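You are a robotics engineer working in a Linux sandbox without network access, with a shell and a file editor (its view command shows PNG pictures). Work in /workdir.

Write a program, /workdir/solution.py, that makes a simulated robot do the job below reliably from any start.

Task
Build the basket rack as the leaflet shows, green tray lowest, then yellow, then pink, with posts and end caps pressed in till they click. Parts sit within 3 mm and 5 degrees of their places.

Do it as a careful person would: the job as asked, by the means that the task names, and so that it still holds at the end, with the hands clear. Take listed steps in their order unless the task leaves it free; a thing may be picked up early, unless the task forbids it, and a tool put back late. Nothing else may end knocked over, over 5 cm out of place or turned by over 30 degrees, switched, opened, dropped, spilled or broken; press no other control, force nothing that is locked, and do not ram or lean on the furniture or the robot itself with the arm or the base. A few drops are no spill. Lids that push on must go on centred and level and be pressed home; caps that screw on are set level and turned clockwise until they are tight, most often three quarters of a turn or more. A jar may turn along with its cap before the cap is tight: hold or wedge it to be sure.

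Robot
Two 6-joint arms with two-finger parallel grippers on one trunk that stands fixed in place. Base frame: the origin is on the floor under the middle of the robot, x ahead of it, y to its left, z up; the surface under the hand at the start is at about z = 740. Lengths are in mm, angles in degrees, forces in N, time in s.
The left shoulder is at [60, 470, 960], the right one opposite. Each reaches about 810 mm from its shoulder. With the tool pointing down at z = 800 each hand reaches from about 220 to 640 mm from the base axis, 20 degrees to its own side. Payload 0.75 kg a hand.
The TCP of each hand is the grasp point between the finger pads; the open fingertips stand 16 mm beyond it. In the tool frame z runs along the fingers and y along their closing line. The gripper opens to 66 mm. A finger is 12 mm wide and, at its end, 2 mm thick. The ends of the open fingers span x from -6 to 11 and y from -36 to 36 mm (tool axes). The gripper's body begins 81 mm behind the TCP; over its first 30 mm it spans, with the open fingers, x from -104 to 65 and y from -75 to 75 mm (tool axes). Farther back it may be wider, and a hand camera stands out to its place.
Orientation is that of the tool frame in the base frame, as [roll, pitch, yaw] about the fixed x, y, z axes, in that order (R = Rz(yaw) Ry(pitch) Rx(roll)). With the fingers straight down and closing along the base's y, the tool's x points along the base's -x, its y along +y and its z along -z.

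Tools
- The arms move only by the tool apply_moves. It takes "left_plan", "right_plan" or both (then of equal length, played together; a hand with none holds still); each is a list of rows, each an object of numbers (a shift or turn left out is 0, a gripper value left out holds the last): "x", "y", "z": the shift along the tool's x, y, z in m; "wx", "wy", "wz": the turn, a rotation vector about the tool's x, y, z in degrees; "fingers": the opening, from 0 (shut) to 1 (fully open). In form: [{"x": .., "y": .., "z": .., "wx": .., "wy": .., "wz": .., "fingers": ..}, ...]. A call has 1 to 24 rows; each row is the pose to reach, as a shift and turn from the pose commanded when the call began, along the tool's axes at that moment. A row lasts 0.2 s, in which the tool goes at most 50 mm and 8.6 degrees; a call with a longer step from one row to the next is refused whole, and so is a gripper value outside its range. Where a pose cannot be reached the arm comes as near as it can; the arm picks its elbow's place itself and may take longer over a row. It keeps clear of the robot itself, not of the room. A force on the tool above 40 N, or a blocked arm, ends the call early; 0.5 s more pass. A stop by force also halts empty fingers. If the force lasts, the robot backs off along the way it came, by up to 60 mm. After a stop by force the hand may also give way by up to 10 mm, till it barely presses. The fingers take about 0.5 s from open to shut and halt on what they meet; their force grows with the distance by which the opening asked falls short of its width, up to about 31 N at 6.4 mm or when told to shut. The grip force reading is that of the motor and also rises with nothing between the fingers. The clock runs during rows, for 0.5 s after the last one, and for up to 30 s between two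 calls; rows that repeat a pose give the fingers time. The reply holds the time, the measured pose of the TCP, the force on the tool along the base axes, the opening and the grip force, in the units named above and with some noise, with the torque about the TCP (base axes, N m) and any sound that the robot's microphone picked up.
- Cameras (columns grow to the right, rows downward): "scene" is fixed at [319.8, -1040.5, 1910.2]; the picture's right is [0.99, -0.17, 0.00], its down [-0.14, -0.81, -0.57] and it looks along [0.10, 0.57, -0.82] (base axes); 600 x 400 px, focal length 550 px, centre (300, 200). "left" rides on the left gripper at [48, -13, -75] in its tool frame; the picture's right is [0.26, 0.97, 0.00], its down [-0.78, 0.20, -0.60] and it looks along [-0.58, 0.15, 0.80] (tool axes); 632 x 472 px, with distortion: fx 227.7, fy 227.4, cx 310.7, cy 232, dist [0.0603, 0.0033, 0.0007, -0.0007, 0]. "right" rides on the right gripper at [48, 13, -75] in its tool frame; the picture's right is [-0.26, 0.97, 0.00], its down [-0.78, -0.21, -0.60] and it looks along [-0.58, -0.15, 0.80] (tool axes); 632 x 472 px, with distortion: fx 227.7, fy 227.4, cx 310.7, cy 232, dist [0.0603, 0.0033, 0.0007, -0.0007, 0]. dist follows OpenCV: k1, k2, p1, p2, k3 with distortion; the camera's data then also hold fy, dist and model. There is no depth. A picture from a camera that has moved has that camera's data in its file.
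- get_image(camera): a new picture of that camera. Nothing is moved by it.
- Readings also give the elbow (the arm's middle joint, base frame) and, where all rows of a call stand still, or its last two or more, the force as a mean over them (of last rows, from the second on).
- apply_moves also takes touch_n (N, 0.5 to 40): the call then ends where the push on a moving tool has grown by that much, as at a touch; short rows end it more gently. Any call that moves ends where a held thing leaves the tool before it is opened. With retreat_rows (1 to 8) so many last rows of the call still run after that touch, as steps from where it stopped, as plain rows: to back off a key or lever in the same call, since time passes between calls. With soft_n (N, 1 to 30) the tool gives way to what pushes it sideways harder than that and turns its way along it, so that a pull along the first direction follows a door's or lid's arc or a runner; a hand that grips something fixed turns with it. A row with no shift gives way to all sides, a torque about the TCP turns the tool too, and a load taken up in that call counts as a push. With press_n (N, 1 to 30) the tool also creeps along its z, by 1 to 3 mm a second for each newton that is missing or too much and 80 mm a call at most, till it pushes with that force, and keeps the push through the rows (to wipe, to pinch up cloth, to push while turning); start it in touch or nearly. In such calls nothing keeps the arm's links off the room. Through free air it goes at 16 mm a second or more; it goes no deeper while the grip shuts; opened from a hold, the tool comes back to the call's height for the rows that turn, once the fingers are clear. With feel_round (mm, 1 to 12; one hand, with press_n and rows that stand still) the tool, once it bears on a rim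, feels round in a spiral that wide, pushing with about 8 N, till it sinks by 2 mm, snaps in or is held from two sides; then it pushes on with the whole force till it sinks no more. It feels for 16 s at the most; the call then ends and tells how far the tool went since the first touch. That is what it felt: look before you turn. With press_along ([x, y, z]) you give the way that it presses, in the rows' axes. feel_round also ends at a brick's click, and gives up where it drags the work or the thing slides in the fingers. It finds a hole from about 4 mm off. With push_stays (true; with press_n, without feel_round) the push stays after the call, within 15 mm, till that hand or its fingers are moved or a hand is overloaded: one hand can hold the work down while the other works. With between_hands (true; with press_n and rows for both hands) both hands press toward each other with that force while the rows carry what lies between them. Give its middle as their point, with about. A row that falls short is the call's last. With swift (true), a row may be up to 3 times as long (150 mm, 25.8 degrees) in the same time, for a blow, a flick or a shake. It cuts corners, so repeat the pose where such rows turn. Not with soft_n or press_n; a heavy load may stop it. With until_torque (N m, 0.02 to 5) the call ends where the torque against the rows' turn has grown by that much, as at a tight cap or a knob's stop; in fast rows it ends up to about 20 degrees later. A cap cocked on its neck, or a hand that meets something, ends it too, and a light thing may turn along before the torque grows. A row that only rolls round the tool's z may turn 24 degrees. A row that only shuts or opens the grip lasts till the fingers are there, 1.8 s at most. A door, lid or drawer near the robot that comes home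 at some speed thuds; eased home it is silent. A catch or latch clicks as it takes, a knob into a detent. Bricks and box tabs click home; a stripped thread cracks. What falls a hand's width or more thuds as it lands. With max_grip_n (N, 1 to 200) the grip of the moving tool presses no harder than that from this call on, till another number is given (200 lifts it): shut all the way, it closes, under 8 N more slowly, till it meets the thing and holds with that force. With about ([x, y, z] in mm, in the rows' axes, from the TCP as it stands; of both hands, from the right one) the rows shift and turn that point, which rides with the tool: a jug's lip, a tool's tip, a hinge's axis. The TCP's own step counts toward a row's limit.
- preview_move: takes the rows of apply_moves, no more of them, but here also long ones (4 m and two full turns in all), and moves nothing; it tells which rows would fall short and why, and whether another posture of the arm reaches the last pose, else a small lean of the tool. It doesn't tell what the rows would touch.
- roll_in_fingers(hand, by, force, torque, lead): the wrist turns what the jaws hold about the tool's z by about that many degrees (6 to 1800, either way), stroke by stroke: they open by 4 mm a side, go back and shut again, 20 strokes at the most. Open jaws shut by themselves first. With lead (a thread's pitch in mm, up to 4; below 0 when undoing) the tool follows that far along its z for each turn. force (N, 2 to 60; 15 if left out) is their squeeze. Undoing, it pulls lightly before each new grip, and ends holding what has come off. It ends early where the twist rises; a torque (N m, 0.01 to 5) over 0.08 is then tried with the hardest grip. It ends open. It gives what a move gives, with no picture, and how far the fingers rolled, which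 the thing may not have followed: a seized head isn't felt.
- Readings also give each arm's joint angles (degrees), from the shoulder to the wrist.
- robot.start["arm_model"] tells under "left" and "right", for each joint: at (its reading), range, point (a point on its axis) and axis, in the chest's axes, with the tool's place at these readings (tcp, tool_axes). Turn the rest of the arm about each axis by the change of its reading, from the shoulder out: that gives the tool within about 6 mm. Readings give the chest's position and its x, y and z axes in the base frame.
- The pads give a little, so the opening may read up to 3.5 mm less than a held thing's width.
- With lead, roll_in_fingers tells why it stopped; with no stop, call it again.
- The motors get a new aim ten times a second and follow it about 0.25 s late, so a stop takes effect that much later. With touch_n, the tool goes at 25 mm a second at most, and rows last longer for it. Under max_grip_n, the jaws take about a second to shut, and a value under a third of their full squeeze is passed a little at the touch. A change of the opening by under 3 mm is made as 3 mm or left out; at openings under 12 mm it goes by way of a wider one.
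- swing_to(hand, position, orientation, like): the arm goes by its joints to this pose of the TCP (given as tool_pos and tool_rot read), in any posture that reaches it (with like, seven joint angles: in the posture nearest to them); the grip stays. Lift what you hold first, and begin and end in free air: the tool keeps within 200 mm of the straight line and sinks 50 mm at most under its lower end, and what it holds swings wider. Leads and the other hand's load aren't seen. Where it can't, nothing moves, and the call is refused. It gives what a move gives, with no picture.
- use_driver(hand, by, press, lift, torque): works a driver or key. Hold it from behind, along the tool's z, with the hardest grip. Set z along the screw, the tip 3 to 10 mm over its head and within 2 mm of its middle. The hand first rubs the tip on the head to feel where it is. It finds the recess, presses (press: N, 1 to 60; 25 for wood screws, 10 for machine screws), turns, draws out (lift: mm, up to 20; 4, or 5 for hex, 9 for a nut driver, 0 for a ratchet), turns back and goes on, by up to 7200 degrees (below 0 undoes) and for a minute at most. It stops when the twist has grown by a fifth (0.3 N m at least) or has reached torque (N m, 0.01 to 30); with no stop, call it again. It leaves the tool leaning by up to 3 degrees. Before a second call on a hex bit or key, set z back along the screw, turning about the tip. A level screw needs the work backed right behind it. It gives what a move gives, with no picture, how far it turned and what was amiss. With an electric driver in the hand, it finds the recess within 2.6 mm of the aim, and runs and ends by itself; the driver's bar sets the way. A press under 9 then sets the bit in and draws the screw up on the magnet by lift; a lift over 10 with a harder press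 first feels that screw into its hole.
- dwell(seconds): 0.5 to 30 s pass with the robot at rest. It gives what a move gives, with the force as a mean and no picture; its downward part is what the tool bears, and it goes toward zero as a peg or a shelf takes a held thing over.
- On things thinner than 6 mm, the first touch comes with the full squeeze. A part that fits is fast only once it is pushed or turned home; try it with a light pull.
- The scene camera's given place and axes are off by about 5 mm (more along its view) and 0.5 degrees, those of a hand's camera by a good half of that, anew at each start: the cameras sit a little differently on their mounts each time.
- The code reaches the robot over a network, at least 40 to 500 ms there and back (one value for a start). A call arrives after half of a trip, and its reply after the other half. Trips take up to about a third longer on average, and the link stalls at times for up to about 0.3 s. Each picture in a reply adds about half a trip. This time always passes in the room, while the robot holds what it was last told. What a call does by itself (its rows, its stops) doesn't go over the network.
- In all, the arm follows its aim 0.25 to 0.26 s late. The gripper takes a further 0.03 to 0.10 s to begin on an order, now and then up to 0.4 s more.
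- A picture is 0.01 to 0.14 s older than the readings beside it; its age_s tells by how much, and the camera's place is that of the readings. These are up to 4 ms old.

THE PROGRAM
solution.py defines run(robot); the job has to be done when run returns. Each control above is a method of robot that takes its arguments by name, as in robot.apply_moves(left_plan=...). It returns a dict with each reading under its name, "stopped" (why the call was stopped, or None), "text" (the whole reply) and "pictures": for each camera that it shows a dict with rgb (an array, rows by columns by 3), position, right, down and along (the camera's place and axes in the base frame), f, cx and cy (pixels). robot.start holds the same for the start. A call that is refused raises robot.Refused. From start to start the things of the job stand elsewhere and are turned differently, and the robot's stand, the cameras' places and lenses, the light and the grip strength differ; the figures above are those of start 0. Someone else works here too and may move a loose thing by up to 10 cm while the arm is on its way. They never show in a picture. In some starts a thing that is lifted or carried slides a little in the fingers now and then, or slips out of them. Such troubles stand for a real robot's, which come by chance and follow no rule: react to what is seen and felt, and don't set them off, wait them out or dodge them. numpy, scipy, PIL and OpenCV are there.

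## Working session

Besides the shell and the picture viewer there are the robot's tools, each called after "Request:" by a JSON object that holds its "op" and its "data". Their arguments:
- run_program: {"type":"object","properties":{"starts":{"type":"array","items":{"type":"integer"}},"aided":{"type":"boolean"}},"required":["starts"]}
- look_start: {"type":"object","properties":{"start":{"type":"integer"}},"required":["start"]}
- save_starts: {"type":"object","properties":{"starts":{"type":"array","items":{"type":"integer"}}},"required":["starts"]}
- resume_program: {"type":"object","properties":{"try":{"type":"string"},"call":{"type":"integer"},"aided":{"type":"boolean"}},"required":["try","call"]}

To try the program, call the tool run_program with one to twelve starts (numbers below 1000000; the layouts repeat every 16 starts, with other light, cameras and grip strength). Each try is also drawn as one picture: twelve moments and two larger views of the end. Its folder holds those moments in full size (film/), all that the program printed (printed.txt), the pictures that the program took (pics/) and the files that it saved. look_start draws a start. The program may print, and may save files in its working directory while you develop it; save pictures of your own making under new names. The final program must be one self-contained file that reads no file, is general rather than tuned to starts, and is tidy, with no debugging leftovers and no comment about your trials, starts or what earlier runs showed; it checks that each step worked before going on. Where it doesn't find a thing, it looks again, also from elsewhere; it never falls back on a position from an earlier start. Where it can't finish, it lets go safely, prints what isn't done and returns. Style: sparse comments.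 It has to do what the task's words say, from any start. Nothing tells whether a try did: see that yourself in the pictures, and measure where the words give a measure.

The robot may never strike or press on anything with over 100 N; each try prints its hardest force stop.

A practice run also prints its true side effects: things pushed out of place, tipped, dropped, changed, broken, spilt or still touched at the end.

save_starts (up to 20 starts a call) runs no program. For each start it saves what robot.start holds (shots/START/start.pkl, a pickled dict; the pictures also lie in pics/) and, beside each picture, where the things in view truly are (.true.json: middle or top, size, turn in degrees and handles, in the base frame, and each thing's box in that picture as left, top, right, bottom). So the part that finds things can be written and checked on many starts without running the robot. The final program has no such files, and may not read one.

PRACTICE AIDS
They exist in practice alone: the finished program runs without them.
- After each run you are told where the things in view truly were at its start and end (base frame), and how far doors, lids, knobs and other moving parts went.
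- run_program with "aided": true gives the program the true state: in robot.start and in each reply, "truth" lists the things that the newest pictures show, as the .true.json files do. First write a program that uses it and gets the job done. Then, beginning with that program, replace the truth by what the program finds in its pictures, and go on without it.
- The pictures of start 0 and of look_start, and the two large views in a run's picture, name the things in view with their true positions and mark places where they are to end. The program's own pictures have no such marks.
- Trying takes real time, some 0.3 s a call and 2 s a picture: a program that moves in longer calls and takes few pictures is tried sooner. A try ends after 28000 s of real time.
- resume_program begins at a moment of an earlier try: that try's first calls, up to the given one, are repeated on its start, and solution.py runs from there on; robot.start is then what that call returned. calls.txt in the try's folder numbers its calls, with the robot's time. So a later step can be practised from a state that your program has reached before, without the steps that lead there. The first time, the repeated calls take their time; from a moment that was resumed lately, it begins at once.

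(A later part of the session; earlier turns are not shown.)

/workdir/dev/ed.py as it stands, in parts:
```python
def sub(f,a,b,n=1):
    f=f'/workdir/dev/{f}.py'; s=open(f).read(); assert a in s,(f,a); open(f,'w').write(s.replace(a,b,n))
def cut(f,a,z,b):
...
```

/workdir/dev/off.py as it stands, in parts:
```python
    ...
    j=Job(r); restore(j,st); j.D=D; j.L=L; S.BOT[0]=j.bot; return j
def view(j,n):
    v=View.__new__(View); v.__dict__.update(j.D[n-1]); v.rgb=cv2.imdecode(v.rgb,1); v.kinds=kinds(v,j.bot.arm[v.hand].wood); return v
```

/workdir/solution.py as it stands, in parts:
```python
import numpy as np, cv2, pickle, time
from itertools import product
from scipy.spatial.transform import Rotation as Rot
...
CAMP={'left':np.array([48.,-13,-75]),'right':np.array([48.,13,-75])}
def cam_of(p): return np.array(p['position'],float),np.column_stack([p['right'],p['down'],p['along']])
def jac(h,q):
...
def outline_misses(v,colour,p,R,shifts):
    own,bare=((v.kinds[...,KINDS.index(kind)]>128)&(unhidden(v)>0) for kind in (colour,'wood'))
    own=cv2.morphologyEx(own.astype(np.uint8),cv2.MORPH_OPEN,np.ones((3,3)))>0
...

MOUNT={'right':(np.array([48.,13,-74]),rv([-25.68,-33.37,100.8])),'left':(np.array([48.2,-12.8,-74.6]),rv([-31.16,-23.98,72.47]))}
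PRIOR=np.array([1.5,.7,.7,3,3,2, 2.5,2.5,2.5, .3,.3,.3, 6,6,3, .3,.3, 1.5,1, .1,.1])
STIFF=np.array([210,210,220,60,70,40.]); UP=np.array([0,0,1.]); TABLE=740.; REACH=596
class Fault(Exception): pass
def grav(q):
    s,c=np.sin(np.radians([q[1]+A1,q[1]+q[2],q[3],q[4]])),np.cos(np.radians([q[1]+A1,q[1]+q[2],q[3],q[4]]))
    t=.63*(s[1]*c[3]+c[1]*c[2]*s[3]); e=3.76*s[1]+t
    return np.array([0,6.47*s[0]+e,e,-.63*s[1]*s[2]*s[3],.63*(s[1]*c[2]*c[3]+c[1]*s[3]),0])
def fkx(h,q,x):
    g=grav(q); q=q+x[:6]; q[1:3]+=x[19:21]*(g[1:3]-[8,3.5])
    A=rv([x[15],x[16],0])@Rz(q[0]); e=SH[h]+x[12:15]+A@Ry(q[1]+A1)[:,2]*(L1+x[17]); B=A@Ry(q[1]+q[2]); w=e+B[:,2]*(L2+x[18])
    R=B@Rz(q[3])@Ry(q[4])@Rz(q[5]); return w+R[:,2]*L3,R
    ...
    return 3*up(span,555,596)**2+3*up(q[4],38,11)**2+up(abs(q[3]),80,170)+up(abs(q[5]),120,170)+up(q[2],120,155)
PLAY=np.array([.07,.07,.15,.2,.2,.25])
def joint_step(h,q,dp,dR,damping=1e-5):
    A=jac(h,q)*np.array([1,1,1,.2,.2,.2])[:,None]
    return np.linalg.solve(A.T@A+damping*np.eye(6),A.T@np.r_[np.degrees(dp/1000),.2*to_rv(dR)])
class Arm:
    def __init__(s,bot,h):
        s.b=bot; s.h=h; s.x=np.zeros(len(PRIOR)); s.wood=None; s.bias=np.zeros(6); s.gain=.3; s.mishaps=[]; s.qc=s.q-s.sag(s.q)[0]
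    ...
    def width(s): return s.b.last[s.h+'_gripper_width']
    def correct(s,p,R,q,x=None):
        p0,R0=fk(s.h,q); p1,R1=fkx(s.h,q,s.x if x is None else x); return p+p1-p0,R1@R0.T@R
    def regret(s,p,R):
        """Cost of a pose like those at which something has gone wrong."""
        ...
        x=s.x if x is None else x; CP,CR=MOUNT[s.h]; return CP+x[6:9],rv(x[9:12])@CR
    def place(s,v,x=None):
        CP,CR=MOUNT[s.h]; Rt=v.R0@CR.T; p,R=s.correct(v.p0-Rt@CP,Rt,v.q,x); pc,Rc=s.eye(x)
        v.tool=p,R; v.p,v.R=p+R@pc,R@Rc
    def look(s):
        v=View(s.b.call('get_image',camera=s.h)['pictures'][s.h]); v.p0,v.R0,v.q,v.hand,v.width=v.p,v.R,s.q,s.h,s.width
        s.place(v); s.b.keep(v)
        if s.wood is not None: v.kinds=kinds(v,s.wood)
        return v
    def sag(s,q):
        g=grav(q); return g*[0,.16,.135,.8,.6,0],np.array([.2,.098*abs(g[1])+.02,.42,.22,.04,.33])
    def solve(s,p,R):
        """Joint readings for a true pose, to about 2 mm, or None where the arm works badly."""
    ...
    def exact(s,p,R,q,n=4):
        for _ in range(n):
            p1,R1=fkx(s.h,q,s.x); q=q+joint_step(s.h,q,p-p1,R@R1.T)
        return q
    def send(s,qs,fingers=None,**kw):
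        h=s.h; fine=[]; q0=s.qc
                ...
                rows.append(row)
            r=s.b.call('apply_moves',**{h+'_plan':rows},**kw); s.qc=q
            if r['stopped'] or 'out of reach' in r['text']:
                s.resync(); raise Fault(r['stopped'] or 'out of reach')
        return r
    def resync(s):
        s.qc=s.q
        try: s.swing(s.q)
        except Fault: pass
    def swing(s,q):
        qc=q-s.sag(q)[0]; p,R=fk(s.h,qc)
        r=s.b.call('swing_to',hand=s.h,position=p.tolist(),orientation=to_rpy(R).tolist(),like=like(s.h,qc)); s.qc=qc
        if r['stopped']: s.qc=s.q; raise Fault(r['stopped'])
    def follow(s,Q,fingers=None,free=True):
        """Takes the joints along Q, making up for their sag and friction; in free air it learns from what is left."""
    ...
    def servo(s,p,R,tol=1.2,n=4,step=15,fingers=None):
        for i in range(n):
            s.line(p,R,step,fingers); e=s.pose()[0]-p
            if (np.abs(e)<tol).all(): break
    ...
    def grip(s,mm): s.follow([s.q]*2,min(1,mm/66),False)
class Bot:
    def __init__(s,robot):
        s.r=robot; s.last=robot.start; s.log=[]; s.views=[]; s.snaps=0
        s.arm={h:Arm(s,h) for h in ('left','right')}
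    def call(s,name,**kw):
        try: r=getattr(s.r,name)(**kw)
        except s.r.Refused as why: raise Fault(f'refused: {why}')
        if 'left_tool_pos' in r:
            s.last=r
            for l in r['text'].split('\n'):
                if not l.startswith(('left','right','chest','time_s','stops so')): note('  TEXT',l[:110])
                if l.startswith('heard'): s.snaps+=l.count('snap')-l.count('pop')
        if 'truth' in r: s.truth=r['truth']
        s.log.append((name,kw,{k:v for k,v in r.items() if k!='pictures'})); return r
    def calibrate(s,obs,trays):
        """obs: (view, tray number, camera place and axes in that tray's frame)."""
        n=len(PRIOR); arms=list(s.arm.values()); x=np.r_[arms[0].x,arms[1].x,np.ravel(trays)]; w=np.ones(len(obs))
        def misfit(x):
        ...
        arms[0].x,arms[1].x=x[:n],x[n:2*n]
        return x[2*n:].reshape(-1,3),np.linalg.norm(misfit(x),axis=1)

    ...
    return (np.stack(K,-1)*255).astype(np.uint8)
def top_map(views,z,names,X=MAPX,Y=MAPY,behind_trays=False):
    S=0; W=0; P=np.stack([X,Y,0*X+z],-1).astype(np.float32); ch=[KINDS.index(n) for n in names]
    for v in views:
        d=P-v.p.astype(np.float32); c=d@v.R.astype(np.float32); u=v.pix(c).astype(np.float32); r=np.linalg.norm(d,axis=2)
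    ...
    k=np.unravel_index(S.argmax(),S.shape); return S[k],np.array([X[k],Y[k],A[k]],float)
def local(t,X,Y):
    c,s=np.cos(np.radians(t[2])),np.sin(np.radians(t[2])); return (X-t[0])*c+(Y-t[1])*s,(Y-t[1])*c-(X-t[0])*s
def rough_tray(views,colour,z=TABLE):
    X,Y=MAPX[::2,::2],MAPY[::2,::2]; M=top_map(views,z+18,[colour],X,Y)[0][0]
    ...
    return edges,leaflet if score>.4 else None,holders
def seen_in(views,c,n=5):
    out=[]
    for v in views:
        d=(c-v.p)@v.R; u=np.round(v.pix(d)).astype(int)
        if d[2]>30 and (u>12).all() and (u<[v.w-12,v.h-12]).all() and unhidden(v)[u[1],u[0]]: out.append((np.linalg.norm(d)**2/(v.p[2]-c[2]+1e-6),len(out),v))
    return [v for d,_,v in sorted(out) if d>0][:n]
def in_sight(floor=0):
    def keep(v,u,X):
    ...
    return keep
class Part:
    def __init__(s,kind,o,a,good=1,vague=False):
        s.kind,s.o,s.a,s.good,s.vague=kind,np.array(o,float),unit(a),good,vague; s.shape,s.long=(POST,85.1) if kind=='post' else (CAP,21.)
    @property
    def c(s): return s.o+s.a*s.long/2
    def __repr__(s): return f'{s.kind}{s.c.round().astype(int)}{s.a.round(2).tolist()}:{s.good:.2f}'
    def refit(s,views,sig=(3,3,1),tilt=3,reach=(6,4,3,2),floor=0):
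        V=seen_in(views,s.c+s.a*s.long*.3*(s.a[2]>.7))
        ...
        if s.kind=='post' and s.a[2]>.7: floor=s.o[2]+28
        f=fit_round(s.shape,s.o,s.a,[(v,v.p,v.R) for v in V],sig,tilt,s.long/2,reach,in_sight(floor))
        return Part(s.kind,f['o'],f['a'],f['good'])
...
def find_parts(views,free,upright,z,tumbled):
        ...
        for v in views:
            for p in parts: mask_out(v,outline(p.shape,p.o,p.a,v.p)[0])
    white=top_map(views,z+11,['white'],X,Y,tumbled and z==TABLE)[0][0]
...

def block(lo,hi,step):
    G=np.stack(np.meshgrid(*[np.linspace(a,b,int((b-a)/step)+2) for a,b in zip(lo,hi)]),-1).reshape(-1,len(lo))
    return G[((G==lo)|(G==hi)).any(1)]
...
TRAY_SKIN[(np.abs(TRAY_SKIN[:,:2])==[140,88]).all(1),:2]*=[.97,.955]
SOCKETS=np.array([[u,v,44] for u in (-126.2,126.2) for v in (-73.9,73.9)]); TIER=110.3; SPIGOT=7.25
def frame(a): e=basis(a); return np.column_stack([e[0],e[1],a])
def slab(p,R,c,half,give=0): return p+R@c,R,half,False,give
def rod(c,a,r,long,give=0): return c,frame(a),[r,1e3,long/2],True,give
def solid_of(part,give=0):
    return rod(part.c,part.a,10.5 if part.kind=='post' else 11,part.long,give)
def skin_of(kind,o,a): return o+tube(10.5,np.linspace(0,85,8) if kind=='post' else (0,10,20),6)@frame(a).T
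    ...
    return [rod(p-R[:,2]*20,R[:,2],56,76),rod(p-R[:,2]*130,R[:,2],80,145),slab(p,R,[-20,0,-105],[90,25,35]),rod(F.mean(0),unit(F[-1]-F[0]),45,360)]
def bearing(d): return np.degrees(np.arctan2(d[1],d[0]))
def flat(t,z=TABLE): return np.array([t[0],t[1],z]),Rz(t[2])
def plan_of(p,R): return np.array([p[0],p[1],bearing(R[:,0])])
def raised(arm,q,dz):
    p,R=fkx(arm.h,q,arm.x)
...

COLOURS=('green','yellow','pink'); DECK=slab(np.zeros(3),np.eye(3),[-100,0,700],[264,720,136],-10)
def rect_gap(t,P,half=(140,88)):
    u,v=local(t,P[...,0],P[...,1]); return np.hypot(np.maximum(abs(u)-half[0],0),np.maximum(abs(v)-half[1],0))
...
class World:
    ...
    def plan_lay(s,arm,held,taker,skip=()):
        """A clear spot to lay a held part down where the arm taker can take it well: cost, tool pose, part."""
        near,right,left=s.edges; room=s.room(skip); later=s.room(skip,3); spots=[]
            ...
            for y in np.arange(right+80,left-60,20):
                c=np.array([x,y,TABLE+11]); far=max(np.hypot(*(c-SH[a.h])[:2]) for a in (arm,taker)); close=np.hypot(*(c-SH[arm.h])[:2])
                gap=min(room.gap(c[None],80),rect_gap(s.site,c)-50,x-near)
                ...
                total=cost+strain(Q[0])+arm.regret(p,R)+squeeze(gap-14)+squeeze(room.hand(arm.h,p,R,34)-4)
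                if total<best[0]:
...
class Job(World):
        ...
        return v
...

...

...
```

```bash
cd /workdir && mkdir -p dev/bak7 && cp dev/{base,kin,vis,grid,rev,core,find,plan,world,job,dbg}.py dev/bak7/ && cat > dev/base.py <<'E'
"""Builds the basket rack: green tray, four posts, yellow tray, four posts, pink tray, four end caps.

Both hand cameras survey the table, and the trays' grids calibrate the arms. A planner then picks one move at a
time. Each move is measured by camera before and after, and a post or cap counts only once its click is heard.
Lengths are in mm, angles in degrees, forces in N. A pose is a point p with axes R; a plan pose is (x, y, turn).
"""
from itertools import product
import cv2
import numpy as np
from scipy.spatial import cKDTree
from scipy.spatial.transform import Rotation
class Fault(Exception):
    """A step did not go as planned."""
'# Geometry'
UP=np.array([0,0,1.]); DOWN=np.diag([-1.,1,-1]); TABLE=740.
def rpy(a): return Rotation.from_euler('xyz', a, degrees=True).as_matrix()
def to_rpy(R): return Rotation.from_matrix(R).as_euler('xyz', degrees=True)
def rv(v): return Rotation.from_rotvec(np.asarray(v,float), degrees=True).as_matrix()
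def to_rv(R): return Rotation.from_matrix(R).as_rotvec(degrees=True)
def Rz(a):
    c,s=np.cos(np.radians(a)),np.sin(np.radians(a)); return np.array([[c,-s,0],[s,c,0],[0,0,1]])
def Ry(a):
    c,s=np.cos(np.radians(a)),np.sin(np.radians(a)); return np.array([[c,0,s],[0,1,0],[-s,0,c]])
def toolR(az,lean=0,roll=0):
    """Axes of a tool that points down, leant outward along the bearing az."""
    return Rz(az)@Ry(-lean)@DOWN@Rz(roll)
def unit(v): return np.asarray(v,float)/np.linalg.norm(v)
def ramp(x,a,b): return np.clip((x-a)/(b-a),0,1)
def basis(a):
    e=unit(np.cross(a,UP if abs(a[2])<.9 else [1.,0,0])); return e,np.cross(a,e)
def frame(a): return np.column_stack([*basis(a),a])
def bearing(d): return np.degrees(np.arctan2(d[1],d[0]))
def flat(t,z=TABLE): return np.array([t[0],t[1],z]),Rz(t[2])
def plan_of(p,R): return np.array([p[0],p[1],bearing(R[:,0])])
def local(t,X,Y):
    c,s=np.cos(np.radians(t[2])),np.sin(np.radians(t[2])); return (X-t[0])*c+(Y-t[1])*s,(Y-t[1])*c-(X-t[0])*s
E
cat > dev/kin.py <<'E'
'# The arms'
SH={'left':np.array([60.,470,960]),'right':np.array([60.,-470,960])}
SG={'left':np.array([-1.,1,1,-1,1,-1]),'right':np.ones(6)}
L1=np.hypot(300,60); A1=np.degrees(np.arctan2(60,300)); L2=300.; L3=200.; REACH=596
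LO=np.array([-175,-104,2,-175,-105,-175.]); HI=np.array([175,70,178,175,126,175.])
def joints(reply,h): return np.array(reply[h+'_joint angles'],float)[[0,1,3,4,5,6]]*SG[h]
def fk(h,q):
    A=Rz(q[0]); elbow=SH[h]+A@Ry(q[1]+A1)[:,2]*L1; B=A@Ry(q[1]+q[2])
    R=B@Rz(q[3])@Ry(q[4])@Rz(q[5]); return elbow+B[:,2]*L2+R[:,2]*L3,R
def ik(h,p,R):
    """Joint angles, elbow up and wrist bent down, for a pose within reach."""
    wrist=p-R[:,2]*L3-SH[h]; d=np.linalg.norm(wrist); waist=bearing(wrist); pitch=np.degrees(np.arctan2(np.hypot(*wrist[:2]),wrist[2]))
    shoulder=pitch-np.degrees(np.arccos((L1**2+d*d-L2**2)/(2*L1*d)))-A1
    elbow=pitch+np.degrees(np.arccos((L2**2+d*d-L1**2)/(2*L2*d)))-shoulder
    M=(Rz(waist)@Ry(shoulder+elbow)).T@R
    bend=np.degrees(np.arccos(np.clip(M[2,2],-1,1)))
    return np.array([waist,shoulder,elbow,bearing(M[:,2]),bend,bearing(M[2]*[-1,1,0])])
def jac(h,q):
    A=Rz(q[0]); elbow=SH[h]+A@Ry(q[1]+A1)[:,2]*L1; B=A@Ry(q[1]+q[2]); wrist=elbow+B[:,2]*L2; C=B@Rz(q[3]); R=C@Ry(q[4])@Rz(q[5])
    axes=np.array([UP,A[:,1],A[:,1],B[:,2],C[:,1],R[:,2]]); levers=wrist+R[:,2]*L3-[SH[h],SH[h],elbow,wrist,wrist,wrist]
    return np.vstack([np.cross(axes,levers).T/1000,axes.T])
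E
cat > dev/vis.py <<'E'
'# Pictures'
FINGER=np.array([[x,y,z] for z,x0,x1,t in ((18.5,-3,9,3),(0,-8,12,11),(-20,-16,19,19),(-40,-23,24,24),(-55,-29,28,27),(-68,-29,28,27)) for x in (x0,x1) for y in (-1,t)],float)
KINDS=('green','yellow','pink','white','pale','tan','wood')
class View:
    """A hand camera's picture. p and R are the camera's calibrated pose; open marks the pixels that nothing hides."""
    def __init__(s,pic,arm):
        s.rgb=np.asarray(pic['rgb']); s.size=np.array(s.rgb.shape[1::-1])
        s.K=np.array([[pic['f'],0,pic['cx']-.5],[0,pic.get('fy',pic['f']),pic['cy']-.5],[0,0,1.]])
        s.dist=np.array(pic.get('dist',np.zeros(5)),float)
        U,_,V=np.linalg.svd(np.column_stack([pic['right'],pic['down'],pic['along']]))
        s.p0,s.R0,s.q,s.hand,s.width=np.array(pic['position'],float),U@V,arm.q,arm.h,arm.width; arm.place(s)
        s.kinds=None if arm.wood is None else kinds(s,arm.wood); s.open=s.past_fingers()
    def past_fingers(s):
        mask=np.ones(s.rgb.shape[:2],np.uint8); p,R=s.tool
        for sign in (1,-1):
            u=s.proj(((FINGER+[0,s.width/2,0])*[1,sign,1])@R.T+p).clip(-3000,3000)
            cv2.fillConvexPoly(mask,cv2.convexHull(u.astype(np.int32)),0)
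        return mask
    def hide(s,shape,o,a):
        """Leaves a round part out of what the picture is used for."""
        P=outline(shape,o,a,s.p)[0]; P=P[(P-s.p)@s.R[:,2]>10]
        if len(P)>2:
            hull=cv2.convexHull(s.proj(P).clip(-3000,3000).round().astype(np.int32))
            cv2.fillConvexPoly(s.open,hull,0); cv2.polylines(s.open,[hull],True,0,4)
    def shows(s,kind): return (s.kinds[...,KINDS.index(kind)]>128)&(s.open>0)
    def rays(s,px):
        n=cv2.undistortPointsIter(np.asarray(px,float).reshape(-1,1,2),s.K,s.dist,None,None,(3,30,1e-9)).reshape(-1,2)
        return np.column_stack([n,np.ones(len(n))])
    def pix(s,c):
        """Pixels of points given in the camera's axes."""
        z=np.maximum(c[...,2],1e-3); x=np.clip(c[...,0]/z,-3,3); y=np.clip(c[...,1]/z,-3,3); r=x*x+y*y
        k1,k2,p1,p2,k3=s.dist; g=1+r*(k1+r*(k2+r*k3))
        return np.stack([s.K[0,0]*(x*g+2*p1*x*y+p2*(r+2*x*x))+s.K[0,2], s.K[1,1]*(y*g+p1*(r+2*y*y)+2*p2*x*y)+s.K[1,2]],-1)
    def proj(s,P): return s.pix((P-s.p)@s.R)
def tones(rgb):
    L=np.log(rgb.astype(np.float32)+4); return np.stack([L[...,0]-L[...,1],L[...,1]-L[...,2],L[...,1]],-1)
def wood_tone(views):
    """The table's colour in one camera, which serves as its white balance."""
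    T=np.vstack([tones(v.rgb[::4,::4])[v.open[::4,::4]>0] for v in views]); t=np.array([.24,.36,4.8])
    for r in (.16,.1,.06): t=np.median(T[(np.hypot(*(T[:,:2]-t[:2]).T)<r)&(T[:,2]>4.2)],0)
    return t.astype(np.float32)
def kinds(v,wood):
    """How well each pixel matches each of KINDS, from 0 to 255."""
    red,green,light=np.moveaxis(tones(cv2.GaussianBlur(v.rgb,(0,0),.7))-wood,-1,0); lit=ramp(light,-1.1,-.8); gold=green-.7*red; mild=ramp(red,-.42,-.34)*lit
    pale=ramp(red,-.07,-.13)*ramp(green,.04,-.03)*mild
    match=dict(green=ramp(red,-.35,-.48)*lit,yellow=ramp(red,-.02,-.08)*ramp(gold,.16,.22)*mild,pink=ramp(red,-.08,0)*ramp(green,-.15,-.25)*lit,
       white=pale*ramp(green,-.04,-.12)*ramp(light,-.05,.25),pale=pale,tan=ramp(gold,.02,.08)*ramp(gold,.28,.2)*ramp(red,-.22,-.17)*ramp(light,-.1,.15),wood=ramp(red,-.13,-.07)*ramp(abs(green),.18,.12)*lit)
    return (np.stack([match[kind] for kind in KINDS],-1)*255).astype(np.uint8)
E
cat > dev/grid.py <<'E'
'# A tray\'s pose, from the grid of holes in its floor'
PITCH=np.array([13.9,13.23]); GRID_Z=9.0; SOLID,CUT,HOLE=range(3)
CHAN={'green':np.array([-.4,1,0]),'yellow':np.array([.8,.2,-.2]),'pink':np.array([.7,-1,1.3])}
HULL=np.array([[[-141,-89,17],[141,89,27]],[[-128,-79,6],[128,79,27]],[[88,-89,-1],[141,89,45]],[[-141,-89,-1],[-88,89,45]]],float)
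FLANGE=np.array([[u,s*84,26] for s in (-1,1) for u in range(-80,81,8)]+[[s*135,w,44] for s in (-1,1) for w in range(-64,65,8)],float)
def cell_kind(ij):
    a,b=np.abs(ij+[0,.5]).T
    return np.where((a<=8)&(b<5)&~((a==0)&(b<1))&(a+b<12),np.where(a+b>11,CUT,HOLE),SOLID)
def cell_xyz(ij): return np.column_stack([(ij+[0,.5])*PITCH,np.full(len(ij),GRID_Z)])
def grid_holes(v,colour,p,R):
    """Holes in the floor of a tray at about this pose: their places and rays, and a half-millimetre map of plain floor."""
    U,V=np.meshgrid(np.arange(-170,170,.5),np.arange(-120,120,.5))
    c=(np.stack([U,V,0*U+GRID_Z],-1)@R.T+p-v.p)@v.R; px=v.pix(c).astype(np.float32)
    floor=cv2.remap(v.rgb.astype(np.float32)@CHAN[colour].astype(np.float32),px[...,0],px[...,1],cv2.INTER_CUBIC,borderValue=0); floor[c[...,2]<10]=0
    floor=cv2.GaussianBlur(floor,(0,0),1); window=np.ones((23,23),np.uint8)
    closed=cv2.morphologyEx(floor,cv2.MORPH_CLOSE,window); depth=(closed-floor)/np.maximum(closed,25); deepest=cv2.dilate(depth,window)
    holes=(depth>.5*deepest)&(deepest>.2)&(closed>25)
    count,labels,stats,_=cv2.connectedComponentsWithStats(holes.astype(np.uint8),connectivity=4)
    weight=np.clip(depth/np.maximum(deepest,.01)-.35,0,.4); labels=cv2.dilate(labels.astype(np.float32),np.ones((3,3),np.uint8)).astype(int)
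    total,u,w=(np.bincount(labels.ravel(),(weight*M).ravel(),count) for M in (1,U,V))
    wide,high,area=stats[:,2:].T; ok=(area>56)&(area<360)&(wide<25)&(high<25)&(area>.5*wide*high); ok[0]=False
    uv=(np.column_stack([u,w])/(total[:,None]+1e-9))[ok]
    rays=(np.column_stack([uv,np.full(len(uv),GRID_Z)])@R.T+p-v.p)@v.R
    return uv,rays/rays[:,2:],(depth<.1)&(floor>.55*(np.median(closed[holes]) if holes.any() else 255))
def lattice(uv):
    """The largest square lattice among the points, as a dict from cell to point number."""
    if len(uv)<12: return {}
    tree=cKDTree(uv); pairs=tree.query_pairs(18,output_type='ndarray'); d=uv[pairs[:,1]]-uv[pairs[:,0]]; d=d[np.hypot(*d.T)>10]
    if len(d)<12: return {}
    turn=np.angle(np.exp(4j*np.arctan2(d[:,1],d[:,0])).sum(),deg=True)/4; best={}; seen=set()
    for seed in range(len(uv)):
        if seed in seen: continue
        cells={(0,0):seed}; used={seed}; todo=[((0,0),Rz(-turn)[:2,:2]*np.median(np.hypot(*d.T)))]
        while todo:
            cell,steps=todo.pop(0)
            for axis,sign in product((0,1),(1,-1)):
                beside=(cell[0]+sign*(axis==0),cell[1]+sign*(axis==1))
                if beside in cells: continue
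                miss,k=tree.query(uv[cells[cell]]+sign*steps[axis])
                if miss<2.6 and k not in used:
                    onward=steps.copy(); onward[axis]=.6*steps[axis]+.4*sign*(uv[k]-uv[cells[cell]]); cells[beside]=k; used.add(k); todo.append((beside,onward))
        seen|=used; best=max(best,cells,key=len)
    return best
def fit_pose(v,X,rays,p,R,level=None):
    """The pose that puts a tray's points X on the camera's rays; with level, the tray lies flat at about that height."""
    Rc,pc=v.R.T@R,v.R.T@(p-v.p)
    for _ in range(8):
        Y=X@Rc.T; c=Y+pc; z=c[:,2:]; e=(rays[:,:2]-c[:,:2]/z)
        Jp=np.zeros((len(X),2,3)); Jp[:,0,0]=Jp[:,1,1]=1/z[:,0]; Jp[:,:,2]=-c[:,:2]/z**2
        J=np.concatenate([Jp,np.cross(Y[:,None,:],Jp)],2)
        r=np.hypot(*e.T)*z[:,0]; w=z[:,0]/np.sqrt(1+(r/max(.3,2*np.median(r)))**4)
        A,b=(J*w[:,None,None]).reshape(-1,6),(e*w[:,None]).ravel()
        if level is not None:
            A=np.vstack([A,np.r_[v.R[2],0,0,0],np.c_[np.zeros((2,3)),200*v.R[:2]]])
            b=np.r_[b,level-v.p[2]-v.R[2]@pc,200*np.cross(v.R@Rc[:,2],UP)[:2]]
        x=np.linalg.lstsq(A,b,rcond=None)[0]
        pc=pc+x[:3]; Rc=Rotation.from_rotvec(x[3:]).as_matrix()@Rc
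    return v.R@pc+v.p,v.R@Rc
def outline_misses(v,colour,p,R,shifts):
    """For each shift of a tray, how much of its colour lies outside it and how much bare table shows on its rim."""
    own=cv2.morphologyEx(v.shows(colour).astype(np.uint8),cv2.MORPH_OPEN,np.ones((3,3)))>0; bare=v.shows('wood')&~own
    px=np.argwhere(own[2::4,2::4])[:,::-1]*4+2
    if len(px)==0: return np.zeros(len(shifts))
    d=v.rays(px)@v.R.T@R; d[np.abs(d)<1e-9]=1e-9; eye=R.T@(v.p-p); out=[]
    far=(26-eye[2])/d[:,2]; area=np.clip(far,0,400)**2*16/v.K[0,0]**2; close=(np.abs(eye+d*far[:,None])[:,:2]<[215,160]).all(1)
    for shift in shifts:
        t=(HULL[:,:,None]-eye-shift)/d; hit=(t.max(1).min(2)>np.maximum(t.min(1).max(2),0)).any(0)
        c=(FLANGE-eye-shift)@R.T@v.R; u=np.round(v.pix(c)).astype(int); u=u[(c[:,2]>15)&((u>=0)&(u<v.size)).all(1)]
        out.append(area[~hit&close].sum()/60+.5*bare[u[:,1],u[:,0]].sum())
    return np.array(out)
def find_grid(v,colour,p,R,sure=40,pivot=(0,0,0),level=None):
    """A tray near a pose whose point pivot is known to about sure mm. The margin tells how clearly no shift by whole cells fits better."""
    expected=p+R@pivot; uv,rays,_=grid_holes(v,colour,p,R); cells=lattice(uv)
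    if len(cells)<12: return None
    ij,picked=np.array(list(cells)),list(cells.values()); ij+=np.round(np.mean(uv[picked]/PITCH-[0,.5]-ij,0)).astype(int)
    p,R=fit_pose(v,cell_xyz(ij),rays[picked],p,R); uv,rays,plain=grid_holes(v,colour,p,R)
    ij=np.round(uv/PITCH-[0,.5]).astype(int); ok=np.hypot(*(uv-cell_xyz(ij)[:,:2]).T)<1.5; ij,rays=ij[ok],rays[ok]
    if len(ij)<12: return None
    around=np.array(list(product(range(-11,12),range(-8,8)))); c=np.round((cell_xyz(around)[:,:2]+[170,120])*2).astype(int)
    u=np.round(v.proj(cell_xyz(around)@R.T+p)).astype(int).clip(0,v.size-1); solid=around[plain[c[:,1],c[:,0]]&v.shows(colour)[u[:,1],u[:,0]]]
    slips=np.array(list(product(range(-5,6),repeat=2))); shifts=np.column_stack([slips*PITCH,np.zeros(len(slips))])
    cost=np.array([3*(cell_kind(ij+e)==SOLID).sum()+.5*(cell_kind(solid+e)==HOLE).sum() for e in slips])
    moved=np.linalg.norm(p+(pivot-shifts)@R.T-expected,axis=1); cost+=np.minimum((moved/sure)**2,14+(moved/40)**2)
    few=np.argsort(cost)[:12]; cost=cost[few]+outline_misses(v,colour,p,R,shifts[few])
    best=few[cost.argmin()]; ij=ij+slips[best]; ok=cell_kind(ij)==HOLE
    if ok.sum()<12: return None
    p,R=fit_pose(v,cell_xyz(ij[ok]),rays[ok],p-R@shifts[best],R,level)
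    return dict(p=p,R=R,n=ok.sum(),margin=np.sort(cost)[1]-cost.min(),cost=cost.min())
def trusted(g): return g and g['n']>45 and g['margin']>5 and g['cost']<40
E
cat > dev/rev.py <<'E'
'# Posts and caps, from their outlines'
'# A shape is one or two convex profiles of (height, radius). o is the middle of its spigot\'s end and a its axis.'
SPIGOT=7.25; STUB=[(0,0),(0,7),(1.7,8.2),(SPIGOT,8.2),(SPIGOT,0)]
POST=[[(SPIGOT,0),(SPIGOT,10.45),(85.1,10.45),(85.1,0)],STUB]
CAP=[[(SPIGOT,0),(SPIGOT,11),(15,11),(18,9.5),(20.2,6),(21,0)],STUB]
RING=[[(0,0),(0,8.85),(.02,8.85),(.02,0)]]
TINT=np.array([[.58,.58,.58],[1.4,-1.4,0],[.8,.8,-1.6]],np.float32)
def contour(profile,o,a,eye,step=1.5):
    """Points on the silhouette of a convex body of revolution, with their outward normals."""
    height=(eye-o)@a; e1=eye-o-height*a; rho=max(np.linalg.norm(e1),1e-6); e1=e1/rho; e2=np.cross(a,e1)
    P=np.array(profile,float); D=np.diff(P,axis=0); rows=[]
    phi=np.arccos(np.clip((D[:,0]*P[:-1,1]-D[:,1]*(P[:-1,0]-height))/(np.maximum(D[:,0],1e-9)*rho),-1,1))
    for k in range(len(D)):
        if 0<phi[k]<np.pi:
            n=int(np.ceil(np.hypot(*D[k])/step)); rows+=[(*(P[k]+(i+.5)/n*D[k]),phi[k],*D[k],0) for i in range(n)]
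        if k+1<len(D):
            arc=phi[k+1]-phi[k]; n=int(np.ceil(abs(arc)*P[k+1,1]/step*1.5))
            rows+=[(*P[k+1],phi[k]+arc*(i+.5)/n,0,0,1) for i in range(n)]
    z,r,turn,dz,dr,rim=np.vstack([rows,np.array(rows)*[1,1,-1,1,1,1]]).T[...,None]; out=np.cos(turn)*e1+np.sin(turn)*e2
    X=o+z*a+r*out; m=np.cross(X-eye,dz*a+dr*out+rim*np.cross(a,out)); m/=np.linalg.norm(m,axis=1)[:,None]
    return X,m*np.sign(((X-X.mean(0))*m).sum(1))[:,None]
def outline(shape,o,a,eye):
    C=[contour(profile,o,a,eye) for profile in shape]
    if len(C)==1: return C[0]
    keep=[((C[i][0]-eye)@C[1-i][1].T).max(1)>.25 for i in (0,1)]
    return [np.vstack([c[i][k] for c,k in zip(C,keep)]) for i in (0,1)]
def edges(v,pc,Rc,X,m,reach):
    """For each outline point: its pixel, the pixels to the nearest edge along its normal, that edge's weight, and pixels per mm."""
    if not hasattr(v,'tint'): v.tint=cv2.GaussianBlur(v.rgb.astype(np.float32),(0,0),.5)@TINT.T
    u=v.pix((X-pc)@Rc); n=v.pix((X+.1*m-pc)@Rc)-u; scale=np.linalg.norm(n,axis=1)*10+1e-9; n/=scale[:,None]/10
    t=np.arange(-reach-1,reach+1.01,.5); strip=0
    for beside in (-1,0,1):
        at=((u+beside*n[:,::-1]*[1,-1])[:,None]+t[:,None]*n[:,None]).astype(np.float32)
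        strip=strip+cv2.remap(v.tint,at[...,0],at[...,1],cv2.INTER_CUBIC,borderMode=cv2.BORDER_REPLICATE)/3
    g=np.linalg.norm(strip[:,2:]-strip[:,:-2],axis=2); t=t[1:-1]; mid=g[:,1:-1]
    score=np.where((mid>=g[:,:-2])&(mid>g[:,2:]),np.minimum(mid,40)**.7,0)*np.exp(-.5*(t[1:-1]/(.8*reach))**2)
    j=score.argmax(1)+1; before,top,after=(g[np.arange(len(j)),j+e] for e in (-1,0,1))
    d=t[j]+.25*np.clip((before-after)/np.minimum(before-2*top+after,-1e-6),-1,1)
    return u,d,ramp(top,3,15)*(score.max(1)>0)*((X-pc)@Rc[:,2]>15),scale
def fit_round(shape,o,a,cams,sig,tilt,pivot=0,reach=(8,5,3,2,2),floor=-np.inf,bias=.1):
    """Fits a shape's outline above floor to the edges in the pictures; sig and tilt tell how well its pose is known. good is the share of the outline that matches, ends the same for its two ends."""
    c0=o+pivot*a; a0=a; B=np.array(basis(a0)); x=np.zeros(6); prior=np.diag(1/np.r_[sig,np.radians([tilt,tilt]),bias]**2)
    for span in reach:
        c=c0+x[:3]; rows=[]
        for v,pc,Rc in cams:
            X,m=outline(shape,c-pivot*a,a,pc); u,d,w,scale=edges(v,pc,Rc,X,m,span); u=np.round(u).astype(int).clip(0,v.size-1)
            seen=(v.open[u[:,1],u[:,0]]>0)&(X[:,2]>floor)&((u>3)&(u<v.size-4)).all(1)
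            rows.append(np.c_[np.c_[m,np.cross(X-c,m)@B.T]*scale[:,None],np.ones(len(d)),d-x[5],w,abs(m@a)][seen])
        rows=np.vstack(rows); J=rows[:,:6]; miss,weight,endwise=rows[:,6:].T; dx=np.zeros(6)
        for width in np.geomspace(span/2,max(.35,span/8),5):
            w=weight/(1+((miss-J@dx)/width)**2)**2; dx=np.linalg.solve(J.T@(J*w[:,None])+prior,J.T@(w*miss)-prior@x)
        x+=dx; a=Rotation.from_rotvec(x[3:5]@B).apply(a0)
    hit=weight*(np.abs(miss-J@dx)<.8); ends=hit[endwise>.35]
    return dict(o=c0+x[:3]-pivot*a,a=a,good=hit.sum()/(len(hit)+1),ends=ends.sum()/(len(ends)+1),n=len(hit))
E
python3 - <<'E'
import sys,re; sys.path.insert(0,'dev')
from ed import *
# core
cut('core',"MOUNT=","def grav",'''MOUNT={'right':(np.array([48.,13,-74]),rv([-25.68,-33.37,100.8])),'left':(np.array([48.2,-12.8,-74.6]),rv([-31.16,-23.98,72.47]))}
'# Spread of the calibrated errors: joint zeros (6), camera place and turn (6), base place and tilt (5), link lengths (2), bending (2).'
PRIOR=np.array([1.5,.7,.7,3,3,2, 2.5,2.5,2.5, .3,.3,.3, 6,6,3, .3,.3, 1.5,1, .1,.1])
STIFF=np.array([210,210,220,60,70,40.]); PLAY=np.array([.07,.07,.15,.2,.2,.25])
''')
sub('core',"""def grav(q):
    s,c=np.sin(np.radians([q[1]+A1,q[1]+q[2],q[3],q[4]])),np.cos(np.radians([q[1]+A1,q[1]+q[2],q[3],q[4]]))
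    t=.63*(s[1]*c[3]+c[1]*c[2]*s[3]); e=3.76*s[1]+t
    return np.array([0,6.47*s[0]+e,e,""","""def grav(q):
    \"\"\"The torques of the arm's own weight on its joints, in N m.\"\"\"
    angles=np.radians([q[1]+A1,q[1]+q[2],q[3],q[4]]); s,c=np.sin(angles),np.cos(angles)
    elbow=3.76*s[1]+.63*(s[1]*c[3]+c[1]*c[2]*s[3])
    return np.array([0,6.47*s[0]+elbow,elbow,""")
sub('core',"""def fkx(h,q,x):
""","""def fkx(h,q,x):
    \"\"\"Where the tool truly is at the joint readings q, given the calibrated errors x.\"\"\"
""")
sub('core',"PLAY=np.array([.07,.07,.15,.2,.2,.25])\ndef joint_step","def joint_step")
sub('core',"""class Arm:
""","""def sag(q):
    \"\"\"How far the soft joints rest from their command under the arm's weight, and how far friction holds them back.\"\"\"
    g=grav(q); return g*[0,.16,.135,.8,.6,0],np.array([.2,.098*abs(g[1])+.02,.42,.22,.04,.33])
class Arm:
    \"\"\"One arm, commanded by its joints. qc is the last command, x the calibrated errors.\"\"\"
""")
cut('core',"    def sag(s,q):","    def solve","")
sub('core',"s.sag(","sag(",99)
sub('core',"sag,friction=sag(q); aims.append(q-sag-","droop,friction=sag(q); aims.append(q-droop-")
cut('core',"    def correct(s","    def regret","")
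cut('core',"    def place(s","    def solve",'''    def place(s,v,x=None):
        """Sets the true poses of the tool and the camera for a picture."""
        x=s.x if x is None else x; CP,CR=MOUNT[s.h]; p0,R0=fk(s.h,v.q); p1,R1=fkx(s.h,v.q,x); read=v.R0@CR.T
        p,R=v.p0-read@CP+p1-p0,R1@R0.T@read; pc,Rc=s.eye(x); v.tool=p,R; v.p,v.R=p+R@pc,R@Rc
    def look(s): return View(s.b.call('get_image',camera=s.h)['pictures'][s.h],s)
''')
sub('core',"def send(s,qs,fingers=None,**kw):","def send(s,qs,fingers=None):")
sub('core',"**{h+'_plan':rows},**kw)","**{h+'_plan':rows})")
cut('core',"""                s.resync(); raise Fault(r['stopped'] or 'out of reach')""","    def follow",'''                s.resync(); raise Fault(r['stopped'] or 'out of reach')
    def resync(s):
        """After a stop, gives the arm a known command where it stands."""
        s.qc=s.q; qc=s.q-sag(s.q)[0]; p,R=fk(s.h,qc); like=np.insert(qc*SG[s.h],2,0)
        with suppress(Fault):
            r=s.b.call('swing_to',hand=s.h,position=p.tolist(),orientation=to_rpy(R).tolist(),like=like.tolist())
            s.qc=s.q if r['stopped'] else qc
''')
sub('base',"from itertools","from contextlib import suppress\nfrom itertools")
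sub('core',"        for i in range(n):\n            s.line(p,R,step,fingers)","        for _ in range(n):\n            s.line(p,R,step,fingers)")
cut('core',"class Bot:","    def calibrate",'''class Bot:
    """The link to the robot. It keeps the latest readings and counts the clicks that hold."""
    def __init__(s,robot):
        s.r=robot; s.last=robot.start; s.snaps=0
        s.arm={h:Arm(s,h) for h in ('left','right')}
    def call(s,name,**arguments):
        try: r=getattr(s.r,name)(**arguments)
        except s.r.Refused as why: raise Fault(f'refused: {why}') from why
        if 'left_tool_pos' in r:
            s.last=r; s.snaps+=sum(line.count('snap')-line.count('pop') for line in r['text'].splitlines() if line.startswith('heard'))
        return r
''')
sub('core','''"""obs: (view, tray number, camera place and axes in that tray's frame)."""''','''"""Fits both arms' errors and the trays' plan poses to sightings: view, tray number, camera pose in that tray's frame."""''')
sub('core',"; w=np.ones(len(obs))","")
sub('core',"return x[2*n:].reshape(-1,3),np.linalg.norm(misfit(x),axis=1)","note('misfit',len(obs),np.sort(np.linalg.norm(misfit(x),axis=1))[-4:]); return x[2*n:].reshape(-1,3)")
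# find
cut('find',"FINGER=","def top_map","""'# Maps of the table'
MAPX,MAPY=np.meshgrid(np.arange(200,1000,2.),np.arange(-880,560,2.),indexing='ij')
""")
sub('find',"""behind_trays=False):
""","""behind_trays=False):
    \"\"\"The named colours as the views show them on the plane at height z, and how well each cell was seen.\"\"\"
""")
sub('find',"unhidden(v)","v.open",99)
cut('find',"def local(t","def rough_tray","")
cut('find',"def in_sight","class Part","")
sub('find',"(u>12).all() and (u<[v.w-12,v.h-12]).all()","((u>12)&(u<v.size-12)).all()")
sub('find',"""def seen_in(views,c,n=5):
""","""def seen_in(views,c,n=5):
    \"\"\"The views that show a point best.\"\"\"
""")
sub('find',"reach,in_sight(floor))","reach,floor)")
sub('find',"mask_out(v,outline(p.shape,p.o,p.a,v.p)[0])","v.hide(p.shape,p.o,p.a)")
cut('find',"    def __repr__","    def refit","")
sub('find',"class Part:\n",'class Part:\n    """A post or a cap; good tells how well its pose fits the pictures."""\n')
# plan
cut('plan',"def frame(a)","def slab","")
cut('plan',"def bearing(d)","def raised","")
sub('plan',"; SPIGOT=7.25","; FEET=SOCKETS*[1,1,0]")
sub('plan',"\ndef block(","'# Room, grips and paths'\ndef block(")
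sub('plan',"def solid_of(part,give=0):\n    return rod(part.c,part.a,10.5 if part.kind=='post' else 11,part.long,give)","def solid_of(part): return rod(part.c,part.a,10.5 if part.kind=='post' else 11,part.long)")
sub('plan',"def rod(c,a,r,long,give=0): return c,frame(a),[r,1e3,long/2],True,give","def rod(c,a,r,long): return c,frame(a),[r,1e3,long/2],True,0")
sub('world',"\nCOLOURS=","'# What to do next'\nCOLOURS=")
sub('world',"max(np.hypot(*(c-SH[a.h])[:2]) for a in (arm,taker))","max(np.hypot(*(c-SH[a.h])[:2]) for a in (arm,taker or arm))")
sub('world',"""                if total<best[0]:
                    more,g=""","""                if total<best[0] and not taker: best=total,(p,R,part)
                elif total<best[0]:
                    more,g=""")
sub('world','''where the arm taker can take it well: cost, tool pose, part."""''','''where the arm taker, if any, can take it well: cost, tool pose, part."""''')
# job
sub('job',"\nTOUR=","'# The job'\n'# Survey poses: x, y, z, bearing, lean, roll.'\nTOUR=")
cut('job',"RING=","class Job","")
sub('job',"trays,misfit=s.bot.calibrate","trays=s.bot.calibrate")
sub('job',"note('cal',len(misfit),np.sort(misfit)[-4:],trays.ravel())","note('cal',trays.ravel())")
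sub('job',"mask_out(v,outline(part.shape,part.o,UP,v.p)[0])","v.hide(part.shape,part.o,UP)",9)
sub('job',"mask_out(v,outline(s.held.shape,p+R@s.held.o,R@s.held.a,v.p)[0])","v.hide(s.held.shape,p+R@s.held.o,R@s.held.a)")
sub('job',"keep=in_sight(-1e9),","")
sub('job',",keep=in_sight())",")")
sub('job',"keep=in_sight(H[2]+1)","floor=H[2]+1")
sub('job',"        if trusted(g) or g['n']>24 and shift<5 and g['margin']>1: return","        if trusted(g) and shift<2.5*sure or g['n']>24 and shift<5 and g['margin']>1 and g['cost']<18: return")
sub('job',"""            before=s.trays[colour][0]; s.confirm_tray(arm.look(),colour)
            if np.linalg.norm(s.trays[colour][0]-before)>8: return
""","""            s.confirm_tray(arm.look(),colour)
""")
sub('job',"[MISS(),0]","[0,0]"); sub('job',"GRIP_PRESS=28; MISS=lambda:0\n",""); sub('job',"GRIP_PRESS,5","28,5")
sub('job',"""        try:
            for force in range(4""","""        with suppress(Fault):
            for force in range(4""")
sub('job',"        except Fault: pass\n        return s.bot.snaps>snaps\n","")
sub('job',"s.plan_lay(arm,s.held,taker)[1] or s.plan_lay(arm,s.held,arm)[1]","next(filter(None,(s.plan_lay(arm,s.held,to)[1] for to in (taker,arm,None))),None)")
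sub('job',"""                try: s.put_back(arm)
                except Fault as fault: note('FAULT',fault)
""","""                with suppress(Fault): s.put_back(arm)
""")
sub('job',"e=arm.servo(way[0],R,tol=1,step=7,n=3); arm.grip(0); note('  rim',e,","arm.servo(way[0],R,tol=1,step=7,n=3); arm.grip(0); note('  rim',")
sub('job',"e=error(); arm.path([aim(dz,off) for dz in (1,-.5,-1.5,-2.5,-5.5)],step=1.5,free=False); note('  in',e,error(),arm.force)","note('  at',error()); arm.path([aim(dz,off) for dz in (1,-.5,-1.5,-2.5,-5.5)],step=1.5,free=False); note('  in',error(),arm.force)")
sub('job',"        s.update_parts(views); s.focus=s.trays['green'][0]\n","        s.strayed={c for k,c in enumerate(COLOURS) if not any(sighting[1]==k for sighting in seen)}; s.update_parts(views); s.focus=s.trays['green'][0]\n")
cut('job',"    def recover(s)",None,'''    def back_off(s):
        """After a fault: frees the hand, unless it still holds a post or cap, and raises it."""
        arm=s.busy
        if s.intent: s.intent[0].mishaps.append(s.intent[1]); s.intent=None
        if s.held and arm.width<14: s.held=None; s.focus=np.r_[arm.pose()[0][:2],TABLE]
        if s.carried:
            s.strayed.add(s.carried[0])
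            if arm.width>3 and not s.carried[1].drag:
                with suppress(Fault): s.put_back(arm)
            return s.let_go(arm)
        if not s.held: arm.grip(max(arm.width,30))
        p,R=arm.pose()
        for step in (UP*45,UP*30-R[:,2]*25,-R[:,2]*30):
            if arm.solve(p+step,R) is not None: return arm.line(p+step,R,step=10)
    def step(s):
        """Makes one move, or tells that there is none."""
        s.search_table(); s.retry=s.held is not None and not s.retry
        if s.held:
            if s.retry and s.held.kind==s.kind: s.seat(s.busy,[k for k in s.far_first() if not s.lodger(k)])
            else: s.lay(s.busy,s.busy)
            return True
        move=not s.strayed and s.next_move()
        if move: getattr(s,move[0])(*move[1:])
        return bool(move)
    def build(s):
        troubled=searched=False
        for _ in range(70):
            try:
                if troubled:
                    troubled=False; s.back_off()
                    if s.focus is not None: s.rescan(s.focus)
                if s.focus is None: s.survey()
                if len(s.seated)==12: return
                if s.step(): searched=False
                elif searched: return
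                else: searched=True; s.search_table(True)
            except (Fault,ValueError) as fault: print(f'Trouble: {fault}'); troubled=True
    def finish(s):
        """Puts down whatever a hand still holds and takes both hands clear."""
        for _ in range(3):
            with suppress(Fault):
                if s.held or s.carried: s.back_off()
                if s.held: s.lay(s.busy,None)
        for arm in s.arms:
            with suppress(Fault): s.park(arm)
    def undone(s):
        left=[]
        for n,colour in enumerate(COLOURS):
            missing=sum((n,k) not in s.seated for k in range(4))
            if n>s.top: left.append(f'the {colour} tray is not on the rack')
            if missing: left.append(f"the {colour} tray lacks {missing} {'end cap' if n==2 else 'post'}(s)")
        if s.bot.snaps<len(s.seated): left.append('a part that had clicked has come loose again')
        return left
def run(robot):
    job=Job(robot)
    try: job.build()
    finally:
        job.finish(); left=job.undone()
        print('Not done: '+'; '.join(left)+'.' if left else 'The rack is built: all posts and end caps have clicked.')
''')
sub('job',"s.strayed=set()","s.strayed=set(); s.retry=False; s.rest=None")
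E
cat > dev/dbg.py <<'E'

import pickle,time,traceback
LOG=[]; BOT=[None]; STATES=[]; NF=[0]; VERB=0; MAXF=10; CALLS=[]; VIEWS=[]; MOVES=[]; JOB=[None]
def note(*a):
    np.set_printoptions(precision=1,suppress=True,linewidth=250)
    l=' '.join(str(x) for x in a); l=' '.join(l.split()).replace('[ ','[').replace(' ]',']')
    LOG.append(f"{len(CALLS)}/{len(VIEWS)} {l}")
    if VERB or l.startswith(('FAULT','END')): _print(LOG[-1][:120])
Part.__repr__=lambda s:f'{s.kind}{s.c.round().astype(int)}{s.a.round(2).tolist()}:{s.good:.2f}'
def describe(m):
    if m[0]=='take_tray': note('== tray',m[1],m[2].h,'drag'*m[3].drag,m[3].pivot,m[4][0])
    elif m[0]=='nudge': note('== nudge',m[1].h,m[2],m[3][2],m[3][3]-m[3][2],m[4][:,2])
    else: note('==',m[0],m[1].h,m[2].kind,m[2].c,m[2].a,{k:m[3][k] for k in ('lean','flip','along','deep','w','aside')},m[4] if m[0]=='fetch' else m[4].h)
def state(s):
    P=lambda p:p and (p.kind,p.o,p.a)
    return dict(calls=len(CALLS),trays=dict(s.trays),loose=[P(p) for p in s.loose],held=P(s.held),seated=set(s.seated),top=s.top,holders=s.holders,leaflet=s.leaflet,edges=s.edges,site=s.site,
                busy=s.busy.h,parked=[a.h for a in s.parked],arms={a.h:(a.x,a.wood,a.qc) for a in s.arms},bias={a.h:a.bias for a in s.arms},focus=s.focus)
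class Done(BaseException): pass
def restore(s,d):
    for k in ('trays','seated','top','holders','leaflet','edges','site','focus'): setattr(s,k,d[k])
    s.loose=[Part(*p) for p in d['loose']]; s.held=d['held'] and Part(*d['held']); s.busy=s.bot.arm[d['busy']]; s.parked={s.bot.arm[h] for h in d['parked']}
    for a in s.arms: a.x,a.wood,a.qc=d['arms'][a.h]; a.bias=d.get('bias',{}).get(a.h,a.bias)
def wrap(cls,name):
    def deco(f):
        old=getattr(cls,name); setattr(cls,name,lambda s,*a,**k:f(old,s,*a,**k))
    return deco
_print=print
def print(text):
    if not text.startswith('Trouble'): return note('END',text)
    note('FAULT',text[9:]); NF[0]+=1; t=traceback.format_exc()
    if 'ValueError' in t: note('FAULT',t[-300:]); LOG.append(t)
    if NF[0]>=MAXF: raise Done()
cv2.setNumThreads(1)
def pack(v): return v if isinstance(v,dict) else {k:(cv2.imencode('.png',x)[1] if k=='rgb' else x) for k,x in v.__dict__.items() if k not in ('tint','kinds','open')}
@wrap(Job,'step')
def _(old,s): STATES.append(state(s)); open('notes.txt','w').write('\n'.join(LOG)+'\n'); return old(s)
@wrap(Job,'next_move')
def _(old,s):
    m=old(s); m and JOB[0] and describe(m); return m
@wrap(Bot,'call')
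def _(old,s,name,**kw):
    r=old(s,name,**kw)
    for l in r['text'].split('\n') if 'left_tool_pos' in r else []:
        if not l.startswith(('left','right','chest','time_s','stops so')): note('  TEXT',l[:110])
    CALLS.append((name,kw,{k:v for k,v in r.items() if k!='pictures'})); return r
@wrap(Arm,'look')
def _(old,s):
    v=old(s); VIEWS.append(v)
    if len(VIEWS)>20: VIEWS[:-1]=[pack(t) for t in VIEWS[:-1]]
    return v
@wrap(Arm,'follow')
def _(old,s,Q,fingers=None,free=True):
    p0=s.pose()[0]; q0=s.q; c0=s.qc.copy(); b=s.bias.copy(); old(s,Q,fingers,free)
    MOVES.append(dict(h=s.h,call=len(CALLS),free=free,bias=b,p0=p0,p=fkx(s.h,Q[-1],s.x)[0],p1=s.pose()[0],q0=q0,c0=c0,q1=s.q,c1=s.qc.copy(),qt=Q[-1]))
DROP=0; DROPT=0; DICE=np.random.default_rng(int(time.time())); PLAN={}
@wrap(Arm,'send')
def _(old,s,qs,fingers=None):
    j=JOB[0]; thing=j and (j.held or (j.carried and not j.carried[1].drag and j.carried[1]))
    if thing and j.busy is s and s.width>3:
        if id(thing) not in PLAN: PLAN[id(thing)]=[thing,s.b.last['time_s']+DICE.uniform(2,12 if j.held else 7) if DICE.random()<(DROP if j.held else DROPT) else 1e9]
        if s.b.last['time_s']+len(qs)*.2>PLAN[id(thing)][1]:
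            PLAN[id(thing)][1]=1e9; k=int(DICE.integers(len(qs)))+1; old(s,qs[:k]); old(s,qs[k-1:k]*2,.6 if j.held else 1); j.held=None; j.focus=s.pose()[0]; j.carried and j.bot.last.__setitem__(s.h+'_gripper_width',0)
            note('== DROP',s.pose()[0]); raise Fault('test drop')
    return old(s,qs,fingers)
@wrap(Job,'build')
def _(old,s):
    JOB[0]=s
    try: old(s)
    except Done: pass
_run=run
def run(robot):
    try: _run(robot)
    finally:
        job=JOB[0]; note('END faults',NF[0],'cpu',round(time.process_time())); open('notes.txt','w').write('\n'.join(LOG)+'\n')
        pickle.dump(STATES+[state(job)],open('states.pkl','wb')); pickle.dump(MOVES,open('moves.pkl','wb')); pickle.dump((CALLS,[pack(v) for v in VIEWS],{a.h:a.x for a in job.arms}),open('log.pkl','wb'))
E
python3 - <<'E'
import sys; sys.path.insert(0,'/workdir/dev')
from ed import *
cut('off',"def view(j,n)",None,'''def view(j,n):
    v=View.__new__(View); v.__dict__.update(j.D[n-1]); v.rgb=cv2.imdecode(v.rgb,1)
    if 'size' not in v.__dict__: v.size=np.array([v.w,v.h]); v.K=v.K-[[0,0,.5],[0,0,.5],[0,0,0]]
    v.kinds=kinds(v,j.bot.arm[v.hand].wood); v.open=v.past_fingers(); return v
''')
E
dev/mk.sh '' && grep -n "mask_out\|unhidden\|in_sight\|Rot\.\|v\.w\b\|v\.h\b\|OFF" solution.py
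```

```text
(no output)
```

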